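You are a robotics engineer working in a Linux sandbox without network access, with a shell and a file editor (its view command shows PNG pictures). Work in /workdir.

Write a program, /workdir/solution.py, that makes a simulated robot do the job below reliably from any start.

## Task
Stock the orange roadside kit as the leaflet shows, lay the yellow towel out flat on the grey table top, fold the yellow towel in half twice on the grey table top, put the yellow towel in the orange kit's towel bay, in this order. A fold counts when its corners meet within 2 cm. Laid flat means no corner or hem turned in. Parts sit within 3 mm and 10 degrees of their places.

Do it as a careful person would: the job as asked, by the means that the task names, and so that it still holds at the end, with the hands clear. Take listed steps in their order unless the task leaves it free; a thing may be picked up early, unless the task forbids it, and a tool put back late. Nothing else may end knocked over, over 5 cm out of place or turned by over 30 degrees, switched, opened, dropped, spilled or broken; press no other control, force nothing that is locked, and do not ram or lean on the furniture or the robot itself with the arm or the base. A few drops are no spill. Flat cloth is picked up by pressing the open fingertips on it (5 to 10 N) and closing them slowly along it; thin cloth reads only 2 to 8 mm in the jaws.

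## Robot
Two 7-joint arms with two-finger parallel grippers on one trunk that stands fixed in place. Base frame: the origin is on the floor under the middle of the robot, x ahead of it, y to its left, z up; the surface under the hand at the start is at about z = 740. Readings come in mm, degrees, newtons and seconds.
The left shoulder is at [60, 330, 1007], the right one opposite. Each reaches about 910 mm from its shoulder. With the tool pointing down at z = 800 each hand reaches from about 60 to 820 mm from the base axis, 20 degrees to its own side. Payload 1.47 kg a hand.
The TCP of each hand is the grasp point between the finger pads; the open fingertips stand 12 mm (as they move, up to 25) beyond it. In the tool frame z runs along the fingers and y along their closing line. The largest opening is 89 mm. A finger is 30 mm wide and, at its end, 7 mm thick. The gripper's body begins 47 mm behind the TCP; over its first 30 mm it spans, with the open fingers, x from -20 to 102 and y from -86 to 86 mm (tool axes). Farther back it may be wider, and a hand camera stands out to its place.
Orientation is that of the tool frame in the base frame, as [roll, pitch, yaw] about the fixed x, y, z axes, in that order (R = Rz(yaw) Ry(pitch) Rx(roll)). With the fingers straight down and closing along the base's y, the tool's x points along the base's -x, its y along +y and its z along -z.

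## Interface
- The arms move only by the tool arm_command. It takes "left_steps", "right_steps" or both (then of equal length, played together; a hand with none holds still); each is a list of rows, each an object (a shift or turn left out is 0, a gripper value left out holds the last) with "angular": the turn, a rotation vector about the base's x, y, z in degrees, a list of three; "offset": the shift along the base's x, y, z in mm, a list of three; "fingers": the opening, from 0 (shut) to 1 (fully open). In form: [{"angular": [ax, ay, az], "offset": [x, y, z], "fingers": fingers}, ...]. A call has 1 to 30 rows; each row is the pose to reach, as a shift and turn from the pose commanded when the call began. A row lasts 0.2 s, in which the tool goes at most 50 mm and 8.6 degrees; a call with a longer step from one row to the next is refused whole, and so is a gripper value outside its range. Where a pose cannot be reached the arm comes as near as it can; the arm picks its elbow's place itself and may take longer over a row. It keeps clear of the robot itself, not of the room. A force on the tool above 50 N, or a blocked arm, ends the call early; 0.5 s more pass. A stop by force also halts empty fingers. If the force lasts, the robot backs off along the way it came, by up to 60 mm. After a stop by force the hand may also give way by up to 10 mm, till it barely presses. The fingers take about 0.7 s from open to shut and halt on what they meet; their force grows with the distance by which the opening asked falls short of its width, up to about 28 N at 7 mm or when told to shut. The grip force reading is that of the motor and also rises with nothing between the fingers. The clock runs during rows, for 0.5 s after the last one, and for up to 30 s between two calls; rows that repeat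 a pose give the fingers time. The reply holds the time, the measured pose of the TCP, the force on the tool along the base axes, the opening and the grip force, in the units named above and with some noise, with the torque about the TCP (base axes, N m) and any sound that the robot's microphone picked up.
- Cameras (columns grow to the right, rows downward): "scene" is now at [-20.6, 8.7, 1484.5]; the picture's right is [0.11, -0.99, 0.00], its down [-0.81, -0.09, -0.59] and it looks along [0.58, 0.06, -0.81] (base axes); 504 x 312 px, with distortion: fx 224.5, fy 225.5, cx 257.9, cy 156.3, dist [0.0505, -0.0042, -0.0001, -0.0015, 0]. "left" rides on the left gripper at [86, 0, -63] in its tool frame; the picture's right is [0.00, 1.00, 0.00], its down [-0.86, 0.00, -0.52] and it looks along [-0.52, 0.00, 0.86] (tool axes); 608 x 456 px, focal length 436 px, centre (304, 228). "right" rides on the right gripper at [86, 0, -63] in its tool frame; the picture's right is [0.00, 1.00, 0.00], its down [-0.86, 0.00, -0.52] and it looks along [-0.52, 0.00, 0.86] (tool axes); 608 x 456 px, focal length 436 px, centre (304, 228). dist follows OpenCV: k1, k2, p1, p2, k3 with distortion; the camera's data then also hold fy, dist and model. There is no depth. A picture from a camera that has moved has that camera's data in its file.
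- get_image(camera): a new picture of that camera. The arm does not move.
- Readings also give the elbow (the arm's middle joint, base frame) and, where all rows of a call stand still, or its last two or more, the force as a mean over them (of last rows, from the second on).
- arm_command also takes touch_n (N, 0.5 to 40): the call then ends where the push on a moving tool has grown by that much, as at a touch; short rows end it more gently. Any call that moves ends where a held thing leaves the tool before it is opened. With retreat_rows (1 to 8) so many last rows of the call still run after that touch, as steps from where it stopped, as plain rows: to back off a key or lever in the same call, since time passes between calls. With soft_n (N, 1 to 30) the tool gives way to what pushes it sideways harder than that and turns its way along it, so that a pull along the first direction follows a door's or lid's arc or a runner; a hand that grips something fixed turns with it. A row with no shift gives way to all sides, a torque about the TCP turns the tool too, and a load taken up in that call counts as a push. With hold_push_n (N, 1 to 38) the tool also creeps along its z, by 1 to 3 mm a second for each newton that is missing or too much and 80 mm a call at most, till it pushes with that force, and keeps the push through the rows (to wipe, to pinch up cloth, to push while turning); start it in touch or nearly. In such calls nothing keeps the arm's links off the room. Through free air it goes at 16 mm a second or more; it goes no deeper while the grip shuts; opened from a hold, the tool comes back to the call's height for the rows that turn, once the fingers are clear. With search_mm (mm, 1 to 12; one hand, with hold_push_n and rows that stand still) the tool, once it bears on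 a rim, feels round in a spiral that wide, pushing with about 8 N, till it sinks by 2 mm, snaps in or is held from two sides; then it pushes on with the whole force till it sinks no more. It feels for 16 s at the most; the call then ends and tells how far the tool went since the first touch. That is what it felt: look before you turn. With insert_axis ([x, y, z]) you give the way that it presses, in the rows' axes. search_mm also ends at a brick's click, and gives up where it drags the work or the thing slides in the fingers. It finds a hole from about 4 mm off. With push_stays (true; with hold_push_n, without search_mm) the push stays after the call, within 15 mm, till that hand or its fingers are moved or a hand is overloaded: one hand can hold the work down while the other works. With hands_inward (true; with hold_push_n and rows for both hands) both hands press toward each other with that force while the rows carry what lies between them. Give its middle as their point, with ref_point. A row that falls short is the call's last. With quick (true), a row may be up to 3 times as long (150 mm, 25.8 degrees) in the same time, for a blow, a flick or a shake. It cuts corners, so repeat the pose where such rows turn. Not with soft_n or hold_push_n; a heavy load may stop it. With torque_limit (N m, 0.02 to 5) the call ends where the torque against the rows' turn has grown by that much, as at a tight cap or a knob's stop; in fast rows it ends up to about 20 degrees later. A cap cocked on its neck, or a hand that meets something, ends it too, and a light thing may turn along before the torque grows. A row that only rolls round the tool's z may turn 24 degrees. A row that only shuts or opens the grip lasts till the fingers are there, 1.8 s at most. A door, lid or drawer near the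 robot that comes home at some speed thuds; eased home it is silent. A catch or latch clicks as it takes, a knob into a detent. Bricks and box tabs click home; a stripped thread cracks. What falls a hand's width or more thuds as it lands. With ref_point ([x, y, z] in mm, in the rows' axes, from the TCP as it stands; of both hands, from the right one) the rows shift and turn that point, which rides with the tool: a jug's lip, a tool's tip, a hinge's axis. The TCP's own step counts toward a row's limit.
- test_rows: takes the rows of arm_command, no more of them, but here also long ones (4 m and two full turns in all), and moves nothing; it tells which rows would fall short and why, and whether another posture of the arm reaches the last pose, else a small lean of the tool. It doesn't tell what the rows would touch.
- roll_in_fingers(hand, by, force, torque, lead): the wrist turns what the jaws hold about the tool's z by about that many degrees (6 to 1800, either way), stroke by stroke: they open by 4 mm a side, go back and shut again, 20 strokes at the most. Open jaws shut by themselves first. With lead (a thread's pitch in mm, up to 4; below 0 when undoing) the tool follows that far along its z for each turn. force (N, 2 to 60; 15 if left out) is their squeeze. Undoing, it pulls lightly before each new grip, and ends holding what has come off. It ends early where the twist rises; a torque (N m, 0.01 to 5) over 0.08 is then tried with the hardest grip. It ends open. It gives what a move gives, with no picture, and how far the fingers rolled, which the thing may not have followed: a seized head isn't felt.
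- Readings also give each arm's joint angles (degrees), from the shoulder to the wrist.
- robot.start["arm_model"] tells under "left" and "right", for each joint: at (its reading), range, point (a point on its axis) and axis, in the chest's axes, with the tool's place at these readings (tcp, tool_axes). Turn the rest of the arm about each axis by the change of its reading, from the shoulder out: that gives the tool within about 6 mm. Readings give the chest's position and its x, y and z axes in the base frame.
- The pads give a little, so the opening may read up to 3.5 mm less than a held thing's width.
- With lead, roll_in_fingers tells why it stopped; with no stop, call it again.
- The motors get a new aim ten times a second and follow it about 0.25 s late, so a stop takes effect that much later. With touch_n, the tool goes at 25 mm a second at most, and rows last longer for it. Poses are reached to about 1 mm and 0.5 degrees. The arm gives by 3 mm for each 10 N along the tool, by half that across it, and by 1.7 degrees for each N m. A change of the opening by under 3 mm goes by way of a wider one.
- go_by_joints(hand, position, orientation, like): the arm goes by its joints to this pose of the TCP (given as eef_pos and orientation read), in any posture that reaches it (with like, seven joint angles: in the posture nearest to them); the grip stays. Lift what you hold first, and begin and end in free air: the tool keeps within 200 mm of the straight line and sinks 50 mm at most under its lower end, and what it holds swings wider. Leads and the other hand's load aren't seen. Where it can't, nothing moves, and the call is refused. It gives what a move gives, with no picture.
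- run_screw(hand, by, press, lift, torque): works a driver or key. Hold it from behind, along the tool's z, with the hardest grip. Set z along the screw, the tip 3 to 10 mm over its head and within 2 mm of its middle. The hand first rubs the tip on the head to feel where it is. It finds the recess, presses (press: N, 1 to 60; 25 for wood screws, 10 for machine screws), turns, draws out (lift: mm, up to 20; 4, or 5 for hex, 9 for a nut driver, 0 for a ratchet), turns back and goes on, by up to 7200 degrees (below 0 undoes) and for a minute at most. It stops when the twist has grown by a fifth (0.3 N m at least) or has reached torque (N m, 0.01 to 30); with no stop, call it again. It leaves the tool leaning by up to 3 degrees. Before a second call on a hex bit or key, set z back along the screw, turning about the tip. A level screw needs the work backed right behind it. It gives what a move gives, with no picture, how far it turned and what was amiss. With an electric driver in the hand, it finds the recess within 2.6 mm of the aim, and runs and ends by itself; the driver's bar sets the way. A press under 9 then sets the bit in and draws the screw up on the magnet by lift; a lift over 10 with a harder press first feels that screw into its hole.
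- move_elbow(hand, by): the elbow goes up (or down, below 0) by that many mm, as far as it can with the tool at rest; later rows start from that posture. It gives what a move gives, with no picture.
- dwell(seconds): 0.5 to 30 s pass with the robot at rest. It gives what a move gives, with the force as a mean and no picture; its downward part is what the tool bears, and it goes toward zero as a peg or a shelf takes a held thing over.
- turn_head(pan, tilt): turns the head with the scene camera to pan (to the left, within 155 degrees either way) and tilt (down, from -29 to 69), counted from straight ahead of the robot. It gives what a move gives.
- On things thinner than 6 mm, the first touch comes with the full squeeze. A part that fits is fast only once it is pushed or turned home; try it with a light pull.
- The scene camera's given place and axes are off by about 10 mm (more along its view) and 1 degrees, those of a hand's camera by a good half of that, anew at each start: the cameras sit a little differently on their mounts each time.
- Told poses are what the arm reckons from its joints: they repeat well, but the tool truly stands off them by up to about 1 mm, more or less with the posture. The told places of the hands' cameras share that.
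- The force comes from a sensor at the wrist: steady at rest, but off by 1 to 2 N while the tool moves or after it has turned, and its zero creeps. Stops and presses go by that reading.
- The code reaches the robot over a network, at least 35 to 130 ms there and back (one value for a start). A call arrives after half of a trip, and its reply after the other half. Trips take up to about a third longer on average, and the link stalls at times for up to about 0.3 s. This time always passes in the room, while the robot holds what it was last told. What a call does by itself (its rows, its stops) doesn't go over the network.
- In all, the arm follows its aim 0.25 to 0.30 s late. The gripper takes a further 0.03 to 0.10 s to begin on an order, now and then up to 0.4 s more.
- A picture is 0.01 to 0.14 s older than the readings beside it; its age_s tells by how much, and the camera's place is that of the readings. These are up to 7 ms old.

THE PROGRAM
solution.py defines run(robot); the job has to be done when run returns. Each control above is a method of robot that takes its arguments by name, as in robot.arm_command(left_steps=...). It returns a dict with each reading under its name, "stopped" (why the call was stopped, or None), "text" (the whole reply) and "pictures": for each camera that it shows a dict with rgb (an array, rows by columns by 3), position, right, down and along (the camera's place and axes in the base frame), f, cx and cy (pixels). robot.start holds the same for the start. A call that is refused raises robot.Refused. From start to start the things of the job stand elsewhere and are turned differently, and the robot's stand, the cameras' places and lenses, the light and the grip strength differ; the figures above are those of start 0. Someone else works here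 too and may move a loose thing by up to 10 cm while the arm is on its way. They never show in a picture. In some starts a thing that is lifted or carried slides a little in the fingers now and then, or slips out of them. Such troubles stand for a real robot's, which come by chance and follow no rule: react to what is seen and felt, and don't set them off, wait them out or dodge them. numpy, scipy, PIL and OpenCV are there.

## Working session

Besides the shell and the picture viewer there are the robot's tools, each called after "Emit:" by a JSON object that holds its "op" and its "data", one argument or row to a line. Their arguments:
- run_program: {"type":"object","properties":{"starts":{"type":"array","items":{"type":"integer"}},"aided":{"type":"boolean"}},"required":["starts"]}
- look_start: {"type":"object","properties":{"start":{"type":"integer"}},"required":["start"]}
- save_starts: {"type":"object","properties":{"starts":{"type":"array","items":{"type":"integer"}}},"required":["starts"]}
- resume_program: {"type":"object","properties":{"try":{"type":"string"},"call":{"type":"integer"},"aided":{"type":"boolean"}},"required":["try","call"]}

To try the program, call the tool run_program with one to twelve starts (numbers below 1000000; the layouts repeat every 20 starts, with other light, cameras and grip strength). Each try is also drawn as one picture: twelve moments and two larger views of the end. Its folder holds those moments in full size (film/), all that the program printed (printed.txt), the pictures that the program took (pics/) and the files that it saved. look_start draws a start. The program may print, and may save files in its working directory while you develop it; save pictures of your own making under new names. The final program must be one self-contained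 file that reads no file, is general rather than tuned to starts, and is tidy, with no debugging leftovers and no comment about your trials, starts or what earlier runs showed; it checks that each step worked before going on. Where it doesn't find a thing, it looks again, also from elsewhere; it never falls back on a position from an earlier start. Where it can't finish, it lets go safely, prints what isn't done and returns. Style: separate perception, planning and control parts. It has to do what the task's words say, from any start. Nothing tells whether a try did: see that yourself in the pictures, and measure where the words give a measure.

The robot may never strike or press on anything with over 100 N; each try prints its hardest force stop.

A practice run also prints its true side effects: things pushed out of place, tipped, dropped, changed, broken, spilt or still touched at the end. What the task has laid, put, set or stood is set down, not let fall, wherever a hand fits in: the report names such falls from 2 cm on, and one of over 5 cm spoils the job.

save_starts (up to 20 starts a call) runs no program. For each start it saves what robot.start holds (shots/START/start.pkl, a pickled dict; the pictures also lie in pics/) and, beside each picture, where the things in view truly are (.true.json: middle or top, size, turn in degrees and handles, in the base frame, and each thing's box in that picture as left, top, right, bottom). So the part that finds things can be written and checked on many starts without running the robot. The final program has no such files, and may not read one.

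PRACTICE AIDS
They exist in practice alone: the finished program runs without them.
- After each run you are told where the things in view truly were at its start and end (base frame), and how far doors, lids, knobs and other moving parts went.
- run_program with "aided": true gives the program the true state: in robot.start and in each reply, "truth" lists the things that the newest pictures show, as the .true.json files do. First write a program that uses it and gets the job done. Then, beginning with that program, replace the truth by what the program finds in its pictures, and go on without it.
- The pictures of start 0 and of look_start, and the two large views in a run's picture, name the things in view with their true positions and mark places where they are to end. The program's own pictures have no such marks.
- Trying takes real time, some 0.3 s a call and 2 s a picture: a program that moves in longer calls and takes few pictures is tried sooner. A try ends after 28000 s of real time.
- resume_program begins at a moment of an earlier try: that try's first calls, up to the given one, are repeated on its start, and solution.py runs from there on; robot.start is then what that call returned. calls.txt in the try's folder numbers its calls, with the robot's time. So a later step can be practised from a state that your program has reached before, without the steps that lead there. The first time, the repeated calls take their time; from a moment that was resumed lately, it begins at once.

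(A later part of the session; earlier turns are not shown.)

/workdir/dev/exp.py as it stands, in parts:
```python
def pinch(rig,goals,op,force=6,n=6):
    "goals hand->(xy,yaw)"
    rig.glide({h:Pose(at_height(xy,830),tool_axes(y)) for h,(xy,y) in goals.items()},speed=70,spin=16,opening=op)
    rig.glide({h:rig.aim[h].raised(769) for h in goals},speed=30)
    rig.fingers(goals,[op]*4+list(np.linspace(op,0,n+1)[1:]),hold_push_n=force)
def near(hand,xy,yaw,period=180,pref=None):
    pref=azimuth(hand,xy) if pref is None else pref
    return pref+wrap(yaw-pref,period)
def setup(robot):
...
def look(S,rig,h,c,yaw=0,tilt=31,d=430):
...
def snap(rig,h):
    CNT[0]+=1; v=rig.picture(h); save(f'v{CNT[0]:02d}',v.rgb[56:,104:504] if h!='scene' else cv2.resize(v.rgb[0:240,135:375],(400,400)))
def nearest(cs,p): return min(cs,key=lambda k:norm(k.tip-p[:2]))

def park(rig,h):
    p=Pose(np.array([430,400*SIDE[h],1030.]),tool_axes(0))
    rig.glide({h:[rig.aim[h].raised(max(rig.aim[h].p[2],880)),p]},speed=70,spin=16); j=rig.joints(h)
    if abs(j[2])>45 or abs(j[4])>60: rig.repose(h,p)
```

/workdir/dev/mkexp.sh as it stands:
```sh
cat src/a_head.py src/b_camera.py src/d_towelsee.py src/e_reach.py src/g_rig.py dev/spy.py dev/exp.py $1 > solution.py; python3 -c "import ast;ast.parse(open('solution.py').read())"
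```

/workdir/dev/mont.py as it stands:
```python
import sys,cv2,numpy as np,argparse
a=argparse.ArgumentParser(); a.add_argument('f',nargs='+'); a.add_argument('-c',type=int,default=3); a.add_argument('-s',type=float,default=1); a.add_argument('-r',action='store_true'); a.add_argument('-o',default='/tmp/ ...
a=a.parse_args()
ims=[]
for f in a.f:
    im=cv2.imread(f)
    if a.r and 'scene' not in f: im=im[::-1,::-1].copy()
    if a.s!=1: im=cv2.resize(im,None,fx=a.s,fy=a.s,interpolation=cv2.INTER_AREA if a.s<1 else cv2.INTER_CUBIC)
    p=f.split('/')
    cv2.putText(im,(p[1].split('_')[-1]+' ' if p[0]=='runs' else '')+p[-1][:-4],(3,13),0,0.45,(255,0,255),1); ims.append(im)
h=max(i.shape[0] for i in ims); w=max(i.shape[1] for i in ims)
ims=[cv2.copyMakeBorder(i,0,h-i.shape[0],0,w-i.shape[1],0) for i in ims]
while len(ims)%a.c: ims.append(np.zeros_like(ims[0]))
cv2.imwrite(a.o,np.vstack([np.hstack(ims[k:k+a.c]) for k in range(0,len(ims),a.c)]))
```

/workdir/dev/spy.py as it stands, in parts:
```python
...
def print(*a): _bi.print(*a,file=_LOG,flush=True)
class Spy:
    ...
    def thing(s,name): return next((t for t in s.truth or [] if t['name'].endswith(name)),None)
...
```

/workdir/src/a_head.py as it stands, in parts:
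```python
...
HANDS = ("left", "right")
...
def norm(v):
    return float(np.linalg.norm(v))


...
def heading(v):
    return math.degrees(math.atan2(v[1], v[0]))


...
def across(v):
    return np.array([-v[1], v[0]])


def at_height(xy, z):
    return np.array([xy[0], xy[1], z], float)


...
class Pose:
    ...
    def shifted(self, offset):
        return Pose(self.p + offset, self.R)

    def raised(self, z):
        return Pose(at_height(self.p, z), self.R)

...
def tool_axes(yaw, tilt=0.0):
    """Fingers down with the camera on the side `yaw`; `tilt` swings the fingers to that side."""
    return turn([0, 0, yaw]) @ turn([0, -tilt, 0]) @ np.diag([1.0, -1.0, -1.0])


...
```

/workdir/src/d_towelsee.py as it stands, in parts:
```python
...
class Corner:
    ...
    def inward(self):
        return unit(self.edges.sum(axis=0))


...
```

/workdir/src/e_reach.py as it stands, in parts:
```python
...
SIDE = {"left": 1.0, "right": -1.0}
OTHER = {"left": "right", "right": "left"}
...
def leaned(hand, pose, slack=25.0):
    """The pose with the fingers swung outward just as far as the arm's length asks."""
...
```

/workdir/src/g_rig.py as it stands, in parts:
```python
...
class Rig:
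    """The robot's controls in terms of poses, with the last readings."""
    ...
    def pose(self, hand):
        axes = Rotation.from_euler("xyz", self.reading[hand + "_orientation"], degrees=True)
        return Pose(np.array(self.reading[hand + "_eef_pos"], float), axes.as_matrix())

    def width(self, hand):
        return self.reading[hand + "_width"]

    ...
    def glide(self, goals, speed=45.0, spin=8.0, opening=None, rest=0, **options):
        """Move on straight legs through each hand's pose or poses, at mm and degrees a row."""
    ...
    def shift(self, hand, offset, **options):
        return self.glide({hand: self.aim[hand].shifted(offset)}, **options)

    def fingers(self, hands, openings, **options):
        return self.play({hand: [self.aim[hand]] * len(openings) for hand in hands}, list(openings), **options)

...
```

View /tmp/m.png

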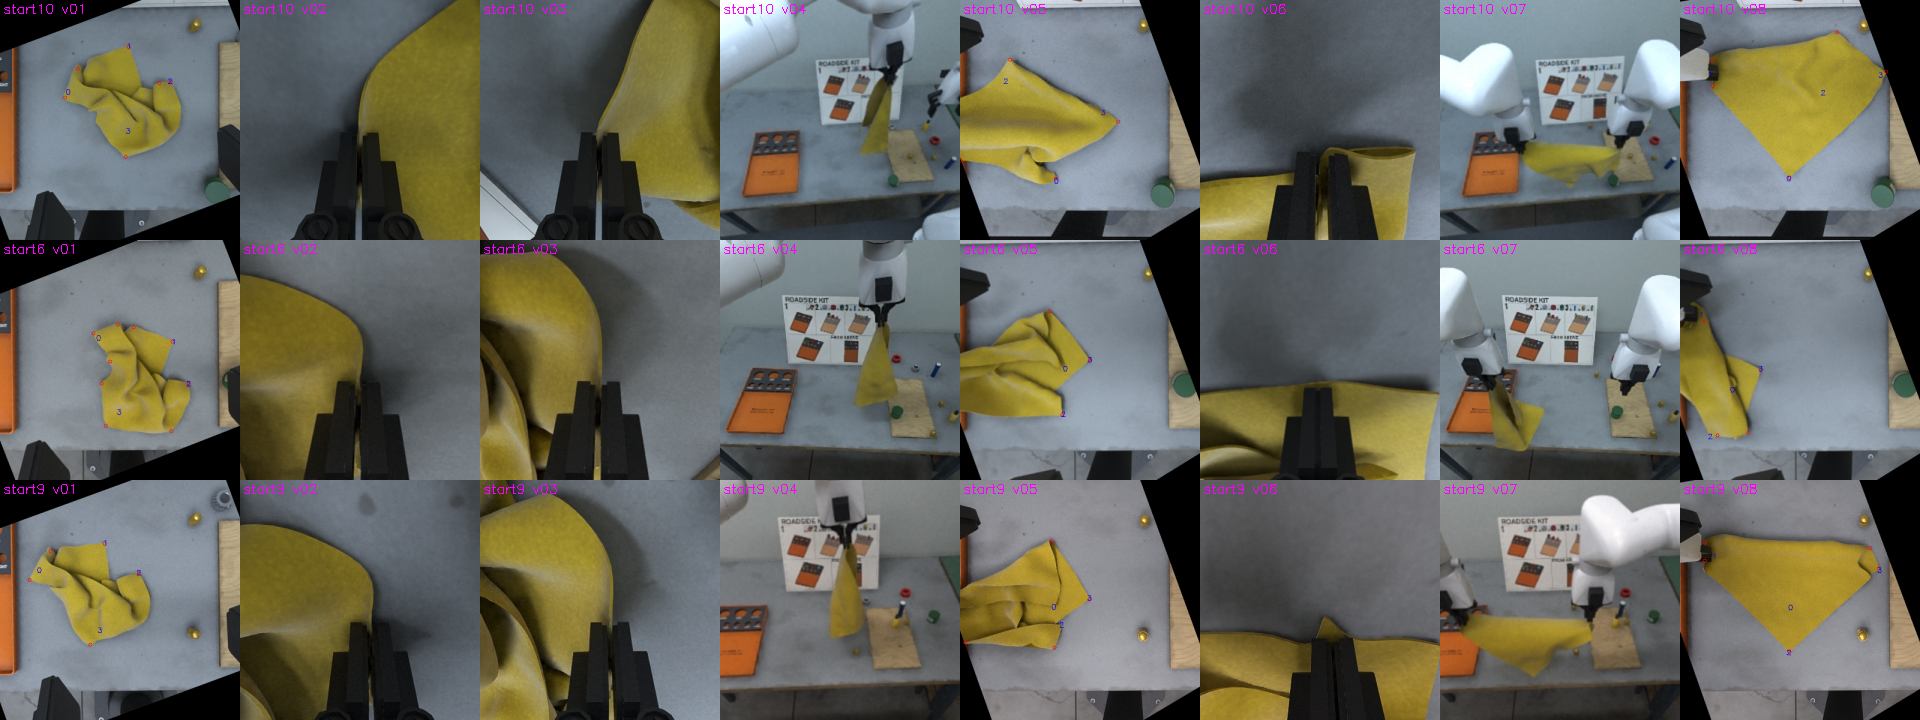

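```bash
cd /workdir
cat > dev/e2.py <<'E'
def run(robot):
    S=Spy(robot); rig=Rig(S); W=np.array([552,85.])
    rig.lens['left'].error=np.array([-3.6,0.8,-3.1,0.1,-0.3,-0.1]); rig.lens['right'].error=np.array([-5.5,-2.8,11.1,0.3,0.5,0.2])
    cs,T=look(S,rig,'right',W+[0,-20],-70,15)
    k=nearest(cs,T[2]); p=k.tip+k.inward*26
    pinch(rig,{'right':(p,heading(k.inward)-90)},36)
    Rl,Rr=tool_axes(45),tool_axes(-45)
    rig.glide({h:rig.aim[h].raised(860) for h in HANDS},speed=30)
    rig.glide({'left':Pose(at_height(W+[110,115],1050),Rl),'right':Pose(at_height(W+[110,-115],1050),Rr)},speed=30)
    rig.glide({'left':rig.aim['left'].shifted([0,40,0]),'right':rig.aim['right'].shifted([0,-40,0])},speed=3,touch_n=2); snap(rig,'scene')
    print('TOWEL',S.thing('towel')['own_corners'])
    rig.glide({h:[rig.aim[h].shifted([0,-g*3,-35]),rig.aim[h].shifted([-250,-g*3,-278])] for h,g in(('left',1),('right',-1))},speed=25)
    snap(rig,'left');snap(rig,'right')
    rig.fingers(HANDS,[40]); rig.glide({h:rig.aim[h].shifted([0,SIDE[h]*10,80]) for h in HANDS})
    park(rig,'right')
    cs,T=look(S,rig,'left',W,0,31,480)
    c=T[:,:2].mean(0); print('RESUME',S.n)
    for op,f,n in[(32,6,6),(32,9,6),(32,6,14),(45,6,8),(45,9,8),(24,8,6),(60,7,8),(40,3,8)]:
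        pinch(rig,{'left':(c+[0,20],0)},op,f,n); w=rig.width('left'); rig.shift('left',[0,0,15]); print('TEST',op,f,n,w,rig.width('left'))
        rig.shift('left',[0,0,-10],opening=50);
    cs,T=look(S,rig,'left',W,0,31,480)
E
sh dev/mkexp.sh dev/e2.py
```

```text
(no output)
```

Emit:
{"op": "resume_program", "data": {
  "try": "006_start9",
  "call": 40,
  "aided": true
}}

```text
start 9: the program ran to its end; ended at 207 s after 59 calls; force stops 0; side effects: none; picture: runs/007_start9/film.png
truly, at the start (base frame, mm): green grease pot middle [637.0, -389.0, 758.0], turned -173.0 degrees; red tape roll middle [796.0, -310.0, 749.0], turned -134.0 degrees; spare wheel bearing middle [750.0, -127.0, 750.0], turned 118.0 degrees; yellow paste bottle middle [600.0, -226.0, 783.0], turned 165.0 degrees; gold wheel nut middle [481.0, -64.0, 755.0], turned 26.0 degrees; gold wheel nut middle [711.0, -69.0, 755.0], turned 101.0 degrees; gold wheel nut middle [609.0, -275.0, 764.0], turned 115.0 degrees; blue penlight middle [657.0, -257.0, 787.0], turned 10.0 degrees; yellow towel middle [570.0, 150.0, 757.0], its own corners [[613.0, 254.0, 741.0], [670.0, 114.0, 741.0], [608.0, 45.0, 741.0], [487.0, 127.0, 741.0]], 36% lying open; grey table top top [720.0, 95.0, 740.0], turned -90.0 degrees; orange kit's towel bay top [507.0, 405.0, 744.0], turned -90.0 degrees; orange kit tray middle [572.0, 405.0, 750.0], turned -90.0 degrees
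truly, at the end (base frame, mm): green grease pot middle [637.0, -389.0, 758.0], turned -173.0 degrees; red tape roll middle [796.0, -310.0, 749.0], turned -134.0 degrees; spare wheel bearing middle [750.0, -127.0, 750.0], turned 118.0 degrees; yellow paste bottle middle [600.0, -226.0, 783.0], turned 165.0 degrees; gold wheel nut middle [481.0, -64.0, 755.0], turned 26.0 degrees; gold wheel nut middle [711.0, -69.0, 755.0], turned 101.0 degrees; gold wheel nut middle [609.0, -275.0, 764.0], turned 115.0 degrees; blue penlight middle [657.0, -257.0, 787.0], turned 10.0 degrees; yellow towel middle [563.0, 218.0, 751.0], its own corners [[621.0, 296.0, 742.0], [433.0, 249.0, 765.0], [590.0, 211.0, 742.0], [590.0, 102.0, 743.0]], 33% lying open; grey table top top [720.0, 95.0, 740.0], turned -90.0 degrees; orange kit's towel bay top [507.0, 405.0, 744.0], turned -90.0 degrees; spares board middle [560.0, -205.0, 744.0], turned -90.0 degrees
```

```bash
cd /workdir; for D in runs/007*; do echo $D; grep -v -e '^  #' $D/log.txt; grep -e touch -e reach $D/log.txt | cut -c1-250; done; python3 dev/mont.py -c 6 -s 0.8 runs/007*/v*.png
```

```text
runs/007_start9
corner [660.3 -81.2] 126 [ 52. 106.] 2.4
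corner [672.1 262.6] 60 [32. 22.] 8.2
corner [640.4 268. ] 130 [16. 16.] 8.6
corner [614.1 263.5] 134 [ 20. 254.] 5.9
corner [442.9  86.9] 91 [256. 264.] 1.1
corner [616.6 -99.7] 109 [24. 48.] 0.7
TOWEL [[535.0, 85.0, 741.0], [643.0, 241.0, 743.0], [441.0, 88.0, 741.0], [613.0, -100.0, 743.0]] 0.61 763.0
TOWEL [[657.0, 315.0, 782.0], [666.0, 234.0, 1013.0], [616.0, 169.0, 791.0], [650.0, 74.0, 743.0]]
corner [676.5 216.9] 71 [42. 24.] 7.5
corner [621.7 287.7] 95 [80. 46.] 0.4
corner [458.1 260.6] 148 [48. 18.] 7.0
corner [428.9 246.6] 150 [20. 20.] 2.2
corner [395.2 196.3] 70 [ 28. 148.] 6.2
corner [609.5  84.5] 95 [90. 50.] 2.1
TOWEL [[624.0, 288.0, 741.0], [418.0, 225.0, 764.0], [572.0, 221.0, 757.0], [609.0, 83.0, 743.0]] 0.35 788.0
RESUME 17
TEST 32 6 6 0.0 0.0
TEST 32 9 6 1.2 1.2
TEST 32 6 14 1.6 1.6
TEST 45 6 8 4.8 2.4
TEST 45 9 8 4.8 2.4
TEST 24 8 6 1.9 1.6
TEST 60 7 8 6.0 2.9
TEST 40 3 8 4.3 2.4
corner [675.7 167.8] 97 [58. 30.] 4.2
corner [670.9 225.2] 75 [36. 24.] 6.0
corner [618.6 297.5] 92 [76. 24.] 0.1
corner [423.6 252.5] 141 [18. 36.] 4.8
corner [405.  216.4] 88 [ 40. 114.] 3.9
corner [590.5 103.1] 95 [82. 52.] 2.0
TOWEL [[621.0, 296.0, 742.0], [433.0, 249.0, 765.0], [590.0, 211.0, 742.0], [590.0, 102.0, 743.0]] 0.33 783.0
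  # 7 arm 84.9 61 l p[662.2,200.2,1049.5] F[-0.2,0.0,-0.5] w2.4 j[20,31,-12,60,6,88,53] r p[649.9,-26.0,1034.2] F[0.2,0.0,0.0] w0.0 j[25,56,8,19,-7,103,76]  {'right hand out of reach, approached as far as the arm can': 'row 10 (row 10: the arm is str
  # 8 arm 88.4 76 l p[662.9,240.6,1050.4] F[0.0,0.0,-0.2] w2.4 j[17,29,-13,63,6,87,49] r p[649.8,-65.9,1034.9] F[0.0,0.2,-0.2] w0.0 j[20,40,7,48,-5,91,73] touch_n=2  
```

View /tmp/m.png

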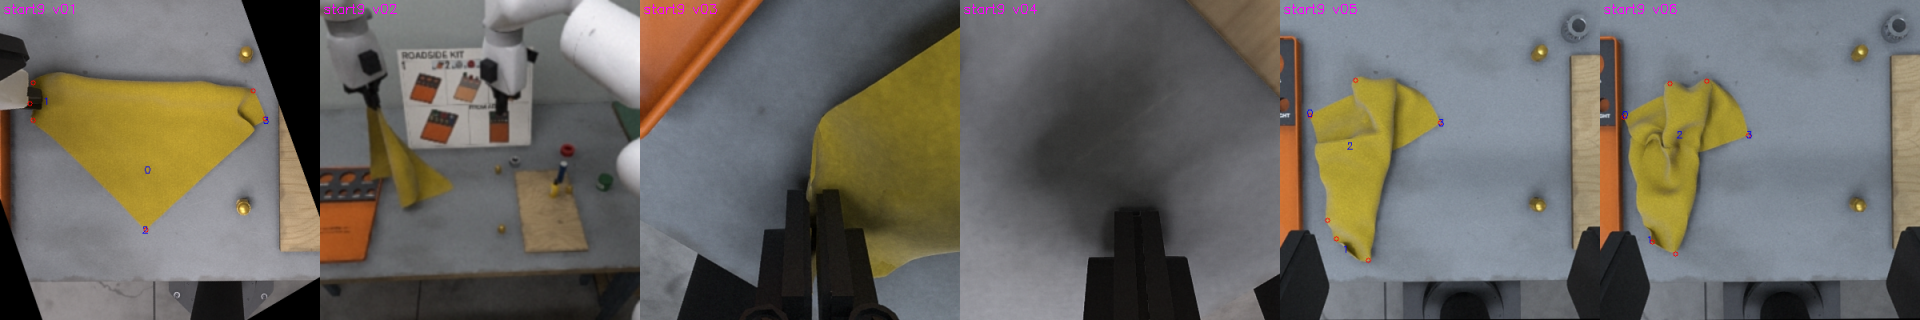

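```bash
cd /workdir; grep '^  #' runs/007_start9/log.txt | sed -n '3,6p;18,34p' | sed 's/ j\[[^]]*\]//g' | cut -c1-200; python3 dev/mont.py -c 2 runs/007_start9/pics/*_left.png; ls runs/007_start9/pics/*png
```

```text
  # 3 arm 74.8 16 r p[469.2,86.6,831.1] F[0.2,0.1,0.2] w35.5  
  # 4 arm 76.2 22 r p[469.2,86.0,769.8] F[0.1,-0.1,0.2] w35.5  
  # 5 arm 79.8 38 r p[470.9,87.8,765.6] F[0.7,-0.2,5.6] w0.0 hold_push_n=6  
  # 6 arm 82.0 48 l p[646.1,255.1,860.1] F[-0.1,-0.1,-0.1] w2.4 r p[469.0,86.4,854.8] F[0.1,-0.1,0.1] w0.0  
  # 18 arm 103.0 129 l p[555.0,222.9,831.9] F[0.3,0.1,0.3] w32.4  
  # 19 arm 104.3 134 l p[555.6,222.6,771.5] F[-0.6,-0.3,4.6] w32.4  
  # 20 arm 116.7 191 l p[556.4,222.1,770.4] F[-0.5,-0.5,5.8] w0.0 hold_push_n=6  
  # 21 arm 118.4 199 l p[555.8,224.4,781.6] F[-0.2,0.0,0.0] w0.0  
  # 22 arm 119.8 204 l p[555.9,224.2,771.5] F[0.2,0.1,0.5] w49.9  
  # 23 arm 121.2 208 l p[554.8,225.9,826.1] F[0.0,0.0,0.1] w31.9  
  # 24 arm 122.5 212 l p[556.6,225.9,770.3] F[-1.9,0.1,9.6] w32.4  
  # 25 arm 126.4 238 l p[557.5,226.6,770.2] F[-0.1,0.6,8.6] w1.2 hold_push_n=9  
  # 26 arm 127.2 244 l p[554.8,226.5,780.0] F[0.4,-0.1,0.3] w1.2  
  # 27 arm 128.6 251 l p[555.1,226.7,770.7] F[0.0,0.0,0.5] w49.6  
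  # 28 arm 130.0 256 l p[552.9,224.2,825.1] F[0.1,-0.1,0.2] w31.6  
  # 29 arm 131.3 259 l p[554.7,224.1,769.7] F[-2.1,1.6,11.8] w32.4  
  # 30 arm 135.8 286 l p[554.8,224.3,770.3] F[-0.7,0.8,6.6] w1.6 hold_push_n=6  
  # 31 arm 136.6 292 l p[552.9,224.5,781.3] F[-0.3,-0.1,0.0] w1.6  
  # 32 arm 138.1 298 l p[552.7,224.0,772.1] F[-0.1,-0.2,0.4] w49.9  
  # 33 arm 139.4 303 l p[554.1,223.5,826.4] F[0.4,-0.2,0.4] w45.1  
  # 34 arm 141.4 311 l p[555.7,223.9,768.6] F[-1.5,0.2,7.1] w43.2  
runs/007_start9/pics/053_right.png
runs/007_start9/pics/062_scene.png
runs/007_start9/pics/064_left.png
runs/007_start9/pics/065_right.png
runs/007_start9/pics/072_left.png
runs/007_start9/pics/122_left.png
```

```bash
cd /workdir; python3 - <<'E'
s=open('/workdir/dev/exp.py').read()
a=s.index('def pinch'); b=s.index('def near(')
s=s[:a]+'''def pinch(rig,goals,op,force=7,n=9,tries=3):
    "goals hand->(xy,yaw,inward)"
    for t in range(tries):
        rig.glide({h:leaned(h,Pose(at_height(g[0]+g[2]*6*t,830 if t==0 else 785),tool_axes(g[1])),5) for h,g in goals.items()},speed=70,spin=16,opening=op+6*t)
        rig.glide({h:rig.aim[h].raised(768) for h in goals},speed=30)
        rig.fingers(goals,[op+6*t]*2+list(np.linspace(op+6*t,0,n+1)[1:])+[0],hold_push_n=force)
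        rig.glide({h:rig.aim[h].raised(790) for h in goals},speed=15)
        print('PINCH',op,force,n,t,{h:rig.width(h) for h in goals})
        goals={h:g for h,g in goals.items() if rig.width(h)<1}
        if not goals: return True
    return False
def both(rig,f,**k): return rig.glide({h:f(h,SIDE[h]) for h in HANDS},**k)
'''+s[b:]
open('/workdir/dev/exp.py','w').write(s)
E
cat > dev/e3.py <<'E'
def run(robot):
    S,rig,W=setup(robot)
    op,ins=46,34
    park(rig,'left')
    cs,T=look(S,rig,'right',W,0)
    k=nearest(cs,T[1]); p=k.tip+k.inward*ins
    A='right' if k.inward[1]>0 else 'left'; B=OTHER[A]; g=SIDE[A]
    pinch(rig,{A:(p,heading(k.inward)+90*g,k.inward)},op)
    R=tool_axes(0)
    rig.glide({A:[rig.aim[A].raised(950),leaned(A,Pose(at_height(W+[-20,-110*g],1170),R))]},speed=40,rest=2)
    rig.glide({A:[Pose(at_height(W+[-20,230*g],850),R)]},speed=25)
    cs,T=look(S,rig,B,W+[0,-20*g],-70*g,15)
    k=nearest(cs,T[3]); j=int(np.argmax(k.edges[:,0])); e=k.edges[j]; n=across(e)*np.sign(across(e)@k.inward)
    p=k.tip+e*52+n*15
    pinch(rig,{B:(p,near(B,p,heading(e)+90,pref=0),n*0.3)},op)
    both(rig,lambda h,s:Pose(at_height(W+[-120,130*s],1020),R),speed=30)
    both(rig,lambda h,s:rig.aim[h].shifted([0,60*s,0]),speed=4,touch_n=2)
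    both(rig,lambda h,s:[rig.aim[h].shifted([0,-s*3,-30]),rig.aim[h].shifted([215,-s*3,-245])],speed=25)
    rig.fingers([B],[45]); rig.shift(B,[0,-30*g,150])
    cs,T=look(S,rig,B,W+[0,-20*g],-70*g,15)
    k=max(cs,key=lambda k:k.runs.min()-3*abs(k.angle-90)); p=k.tip+k.inward*ins
    pinch(rig,{B:(p,heading(k.inward)-90*g,k.inward)},op)
    both(rig,lambda h,s:[rig.aim[h].raised(850),leaned(h,Pose(at_height(W+[115,105*s],1050),tool_axes(45*s)))],speed=30)
    both(rig,lambda h,s:rig.aim[h].shifted([0,45*s,0]),speed=3,touch_n=2); snap(rig,'scene')
    print('SPAN',norm(rig.pose('left').p-rig.pose('right').p),S.thing('towel')['own_corners'])
    both(rig,lambda h,s:[rig.aim[h].shifted([0,-s*2,-40]),Pose(rig.aim[h].p+[-245,-s*2,-278],tool_axes(45*s))],speed=25)
    snap(rig,'left')
    rig.fingers(HANDS,[46]); both(rig,lambda h,s:rig.aim[h].shifted([0,0,80]))
    park(rig,'right')
    cs,T=look(S,rig,'left',W,0,31,480)
    print('RESUME',S.n)
E
sh dev/mkexp.sh dev/e3.py
```

```text
(no output)
```

Emit:
{"op": "run_program", "data": {
  "starts": [9,6,10,13],
  "aided": true
}}

```text
start 9: the program ran to its end; ended at 122 s after 59 calls; force stops 0; side effects: none; picture: runs/008_start9/film.png
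truly, at the start (base frame, mm): green grease pot middle [637.0, -389.0, 758.0], turned -173.0 degrees; red tape roll middle [796.0, -310.0, 749.0], turned -134.0 degrees; spare wheel bearing middle [750.0, -127.0, 750.0], turned 118.0 degrees; yellow paste bottle middle [600.0, -226.0, 783.0], turned 165.0 degrees; gold wheel nut middle [481.0, -64.0, 755.0], turned 26.0 degrees; gold wheel nut middle [711.0, -69.0, 755.0], turned 101.0 degrees; gold wheel nut middle [609.0, -275.0, 764.0], turned 115.0 degrees; blue penlight middle [657.0, -257.0, 787.0], turned 10.0 degrees; yellow towel middle [570.0, 150.0, 757.0], its own corners [[613.0, 254.0, 741.0], [670.0, 114.0, 741.0], [608.0, 45.0, 741.0], [487.0, 127.0, 741.0]], 36% lying open; grey table top top [720.0, 95.0, 740.0], turned -90.0 degrees; orange kit's towel bay top [507.0, 405.0, 744.0], turned -90.0 degrees; orange kit tray middle [572.0, 405.0, 750.0], turned -90.0 degrees
truly, at the end (base frame, mm): green grease pot middle [637.0, -389.0, 758.0], turned -173.0 degrees; red tape roll middle [796.0, -310.0, 749.0], turned -134.0 degrees; spare wheel bearing middle [750.0, -127.0, 750.0], turned 118.0 degrees; yellow paste bottle middle [600.0, -226.0, 783.0], turned 165.0 degrees; gold wheel nut middle [481.0, -64.0, 755.0], turned 26.0 degrees; gold wheel nut middle [711.0, -69.0, 755.0], turned 101.0 degrees; gold wheel nut middle [609.0, -275.0, 764.0], turned 115.0 degrees; blue penlight middle [657.0, -257.0, 787.0], turned 10.0 degrees; yellow towel middle [526.0, 94.0, 743.0], its own corners [[675.0, -40.0, 741.0], [432.0, -6.0, 742.0], [433.0, 223.0, 741.0], [618.0, 242.0, 741.0]], 87% lying open; grey table top top [720.0, 95.0, 740.0], turned -90.0 degrees; orange kit's towel bay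 top [507.0, 405.0, 744.0], turned -90.0 degrees; spares board middle [560.0, -205.0, 744.0], turned -90.0 degrees

start 6: the program ran to its end; ended at 96 s after 55 calls; force stops 0; side effects: none; picture: runs/008_start6/film.png
truly, at the start (base frame, mm): green grease pot middle [456.0, -196.0, 767.0], turned 120.0 degrees; red tape roll middle [792.0, -237.0, 749.0], turned 77.0 degrees; spare wheel bearing middle [727.0, -320.0, 750.0], turned -34.0 degrees; yellow paste bottle middle [445.0, -412.0, 774.0], turned 178.0 degrees; gold wheel nut middle [516.0, -391.0, 755.0], turned 69.0 degrees; gold wheel nut middle [371.0, -321.0, 764.0], turned -61.0 degrees; gold wheel nut middle [675.0, -130.0, 755.0], turned 51.0 degrees; blue penlight middle [690.0, -398.0, 778.0], turned 30.0 degrees; yellow towel middle [468.0, 3.0, 755.0], its own corners [[546.0, 80.0, 741.0], [539.0, -78.0, 741.0], [451.0, -109.0, 741.0], [393.0, 37.0, 742.0]], 37% lying open; grey table top top [670.0, 45.0, 740.0], turned -90.0 degrees; orange kit's towel bay top [457.0, 355.0, 744.0], turned -90.0 degrees; orange kit tray middle [522.0, 355.0, 750.0], turned -90.0 degrees; roadside kit leaflet middle [841.0, 95.0, 873.0], turned -89.0 degrees
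truly, at the end (base frame, mm): green grease pot middle [456.0, -196.0, 767.0], turned 120.0 degrees; red tape roll middle [792.0, -237.0, 749.0], turned 77.0 degrees; spare wheel bearing middle [727.0, -320.0, 750.0], turned -34.0 degrees; yellow paste bottle middle [445.0, -412.0, 774.0], turned 178.0 degrees; gold wheel nut middle [516.0, -391.0, 755.0], turned 69.0 degrees; gold wheel nut middle [371.0, -321.0, 764.0], turned -61.0 degrees; gold wheel nut middle [675.0, -130.0, 755.0], turned 51.0 degrees; blue penlight middle [690.0, -398.0, 778.0], turned 30.0 degrees; yellow towel middle [471.0, 46.0, 743.0], its own corners [[622.0, -89.0, 741.0], [339.0, -97.0, 743.0], [365.0, 182.0, 741.0], [575.0, 179.0, 741.0]], 89% lying open; grey table top top [670.0, 45.0, 740.0], turned -90.0 degrees; orange kit's towel bay top [457.0, 355.0, 744.0], turned -90.0 degrees; spares board middle [510.0, -255.0, 744.0], turned -90.0 degrees

start 10: the program ran to its end; ended at 119 s after 59 calls; force stops 0; side effects: none; picture: runs/008_start10/film.png
truly, at the start (base frame, mm): green grease pot middle [312.0, -256.0, 764.0], turned -8.0 degrees; red tape roll middle [522.0, -519.0, 749.0], turned 96.0 degrees; spare wheel bearing middle [620.0, -326.0, 756.0], turned -131.0 degrees; yellow paste bottle middle [604.0, -496.0, 774.0], turned 63.0 degrees; gold wheel nut middle [419.0, -475.0, 755.0], turned -121.0 degrees; gold wheel nut middle [431.0, -364.0, 764.0], turned -80.0 degrees; gold wheel nut middle [641.0, -217.0, 755.0], turned -47.0 degrees; blue penlight middle [371.0, -519.0, 778.0], turned 18.0 degrees; yellow towel middle [486.0, -63.0, 754.0], its own corners [[509.0, 43.0, 741.0], [605.0, -84.0, 741.0], [531.0, -170.0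, 741.0], [427.0, -82.0, 741.0]], 38% lying open; grey table top top [620.0, -55.0, 740.0], turned -90.0 degrees; orange kit's towel bay top [407.0, 255.0, 744.0], turned -90.0 degrees; spares board middle [460.0, -355.0, 744.0], turned -90.0 degrees; orange kit tray middle [472.0, 255.0, 750.0], turned -90.0 degrees; roadside kit leaflet middle [781.0, -172.0, 873.0], turned -89.0 degrees
truly, at the end (base frame, mm): green grease pot middle [312.0, -256.0, 764.0], turned -8.0 degrees; red tape roll middle [522.0, -519.0, 749.0], turned 96.0 degrees; spare wheel bearing middle [620.0, -326.0, 756.0], turned -131.0 degrees; yellow paste bottle middle [604.0, -496.0, 774.0], turned 63.0 degrees; gold wheel nut middle [419.0, -475.0, 755.0], turned -121.0 degrees; gold wheel nut middle [431.0, -364.0, 764.0], turned -80.0 degrees; gold wheel nut middle [641.0, -217.0, 755.0], turned -47.0 degrees; blue penlight middle [371.0, -519.0, 778.0], turned 18.0 degrees; yellow towel middle [421.0, -56.0, 742.0], its own corners [[543.0, -191.0, 741.0], [295.0, -206.0, 741.0], [280.0, 72.0, 747.0], [514.0, 101.0, 743.0]], 90% lying open; grey table top top [620.0, -55.0, 740.0], turned -90.0 degrees; orange kit's towel bay top [407.0, 255.0, 744.0], turned -90.0 degrees; spares board middle [460.0, -355.0, 744.0], turned -90.0 degrees

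start 13: the program ran to its end; ended at 94 s after 55 calls; force stops 0; side effects: none; picture: runs/008_start13/film.png
truly, at the start (base frame, mm): green grease pot middle [636.0, -362.0, 758.0], turned -41.0 degrees; red tape roll middle [482.0, -519.0, 749.0], turned 171.0 degrees; spare wheel bearing middle [704.0, -338.0, 750.0], turned -8.0 degrees; yellow paste bottle middle [498.0, -236.0, 752.0], turned -180.0 degrees; gold wheel nut middle [383.0, -208.0, 755.0], turned -157.0 degrees; gold wheel nut middle [337.0, -235.0, 755.0], turned -163.0 degrees; gold wheel nut middle [430.0, -438.0, 764.0], turned 125.0 degrees; blue penlight middle [661.0, -255.0, 778.0], turned -72.0 degrees; yellow towel middle [463.0, -32.0, 754.0], its own corners [[517.0, 64.0, 741.0], [557.0, -86.0, 741.0], [487.0, -149.0, 741.0], [379.0, -27.0, 741.0]], 38% lying open; grey table top top [620.0, -55.0, 740.0], turned -90.0 degrees; orange kit's towel bay top [407.0, 255.0, 744.0], turned -90.0 degrees; spares board middle [460.0, -355.0, 744.0], turned -90.0 degrees; orange kit tray middle [472.0, 255.0, 750.0], turned -90.0 degrees
truly, at the end (base frame, mm): green grease pot middle [636.0, -362.0, 758.0], turned -41.0 degrees; red tape roll middle [482.0, -519.0, 749.0], turned 171.0 degrees; spare wheel bearing middle [704.0, -338.0, 750.0], turned -8.0 degrees; yellow paste bottle middle [490.0, -236.0, 752.0], turned 0.0 degrees; gold wheel nut middle [383.0, -208.0, 755.0], turned -157.0 degrees; gold wheel nut middle [337.0, -235.0, 755.0], turned -163.0 degrees; gold wheel nut middle [430.0, -438.0, 764.0], turned 125.0 degrees; blue penlight middle [661.0, -255.0, 778.0], turned -72.0 degrees; yellow towel middle [423.0, -49.0, 744.0],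 its own corners [[542.0, -183.0, 741.0], [295.0, -194.0, 741.0], [318.0, 86.0, 741.0], [552.0, 89.0, 741.0]], 84% lying open; grey table top top [620.0, -55.0, 740.0], turned -90.0 degrees; orange kit's towel bay top [407.0, 255.0, 744.0], turned -90.0 degrees; spares board middle [460.0, -355.0, 744.0], turned -90.0 degrees
```

```bash
cd /workdir; for D in runs/008*; do echo $D; grep -v -e '^  #' -e ^corner -e ^TOWEL $D/log.txt; grep TOWEL $D/log.txt | tail -1; grep -e reach $D/log.txt | cut -c1-350; done; python3 dev/mont.py -c 6 -s 0.7 runs/008*/v*.png
```

```text
runs/008_start10
True True [array([ 1. ,  2.8, -4.4, -0.5, -0.3, -0.4]), array([-0.5, -1.8,  9.4,  0.2,  0.1,  0. ])]
PINCH 46 7 9 0 {'right': 2.2}
PINCH 46 7 9 0 {'left': 0.0}
PINCH 46 7 9 1 {'left': 3.0}
PINCH 46 7 9 0 {'left': 0.0}
PINCH 46 7 9 1 {'left': 2.2}
SPAN 224.9729317051276 [[588.0, -217.0, 786.0], [561.0, -180.0, 1013.0], [542.0, 45.0, 1008.0], [553.0, 62.0, 784.0]]
RESUME 59
TOWEL [[543.0, -191.0, 741.0], [295.0, -206.0, 741.0], [280.0, 72.0, 747.0], [514.0, 101.0, 743.0]] 0.9 752.0
runs/008_start13
True True [array([ 2.5, -7. ,  0.2, -0.5,  0.1,  0.1]), array([3.5, 2.6, 5.7, 0.2, 0.1, 0.3])]
PINCH 46 7 9 0 {'right': 2.3}
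PINCH 46 7 9 0 {'left': 11.5}
PINCH 46 7 9 0 {'left': 0.0}
PINCH 46 7 9 1 {'left': 2.0}
SPAN 218.32917807750755 [[586.0, -189.0, 792.0], [560.0, -175.0, 1012.0], [559.0, 75.0, 998.0], [645.0, 43.0, 810.0]]
RESUME 55
TOWEL [[542.0, -183.0, 741.0], [295.0, -194.0, 741.0], [318.0, 86.0, 741.0], [552.0, 89.0, 741.0]] 0.84 761.0
runs/008_start6
True True [array([ 0.2,  1.2,  9.7, -0. , -0.1, -1.1]), array([-0.2, -2.6, -5.5, -0.2,  0.4, -0.1])]
PINCH 46 7 9 0 {'right': 2.4}
PINCH 46 7 9 0 {'left': 2.4}
PINCH 46 7 9 0 {'left': 0.0}
PINCH 46 7 9 1 {'left': 2.0}
SPAN 213.28745860926753 [[642.0, -95.0, 797.0], [610.0, -76.0, 1016.0], [612.0, 172.0, 991.0], [614.0, 186.0, 813.0]]
RESUME 55
TOWEL [[622.0, -89.0, 741.0], [339.0, -97.0, 743.0], [365.0, 182.0, 741.0], [575.0, 179.0, 741.0]] 0.89 760.0
runs/008_start9
True True [array([-3.7,  0.7, -2.9,  0.1, -0.3, -0.1]), array([-5.2, -2.9, 11.2,  0.3,  0.4,  0.2])]
PINCH 46 7 9 0 {'right': 2.4}
PINCH 46 7 9 0 {'left': 0.0}
PINCH 46 7 9 1 {'left': 2.4}
PINCH 46 7 9 0 {'left': 0.0}
PINCH 46 7 9 1 {'left': 1.2}
SPAN 228.8016171271523 [[702.0, -47.0, 779.0], [665.0, -14.0, 1004.0], [670.0, 228.0, 984.0], [661.0, 230.0, 768.0]]
RESUME 59
TOWEL [[675.0, -40.0, 741.0], [432.0, -6.0, 742.0], [433.0, 223.0, 741.0], [618.0, 242.0, 741.0]] 0.87 763.0
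  # 23 arm 41.6 101 r p[641.5,135.0,905.9] F[-0.3,0.7,-0.4] w2.4 j[35,69,19,20,-18,82,-8]  {'right hand out of reach, approached as far as the arm can': 'row 4 (row 4: the arm is stretched; short by 12.0 mm and 0.0 degrees)'}
```

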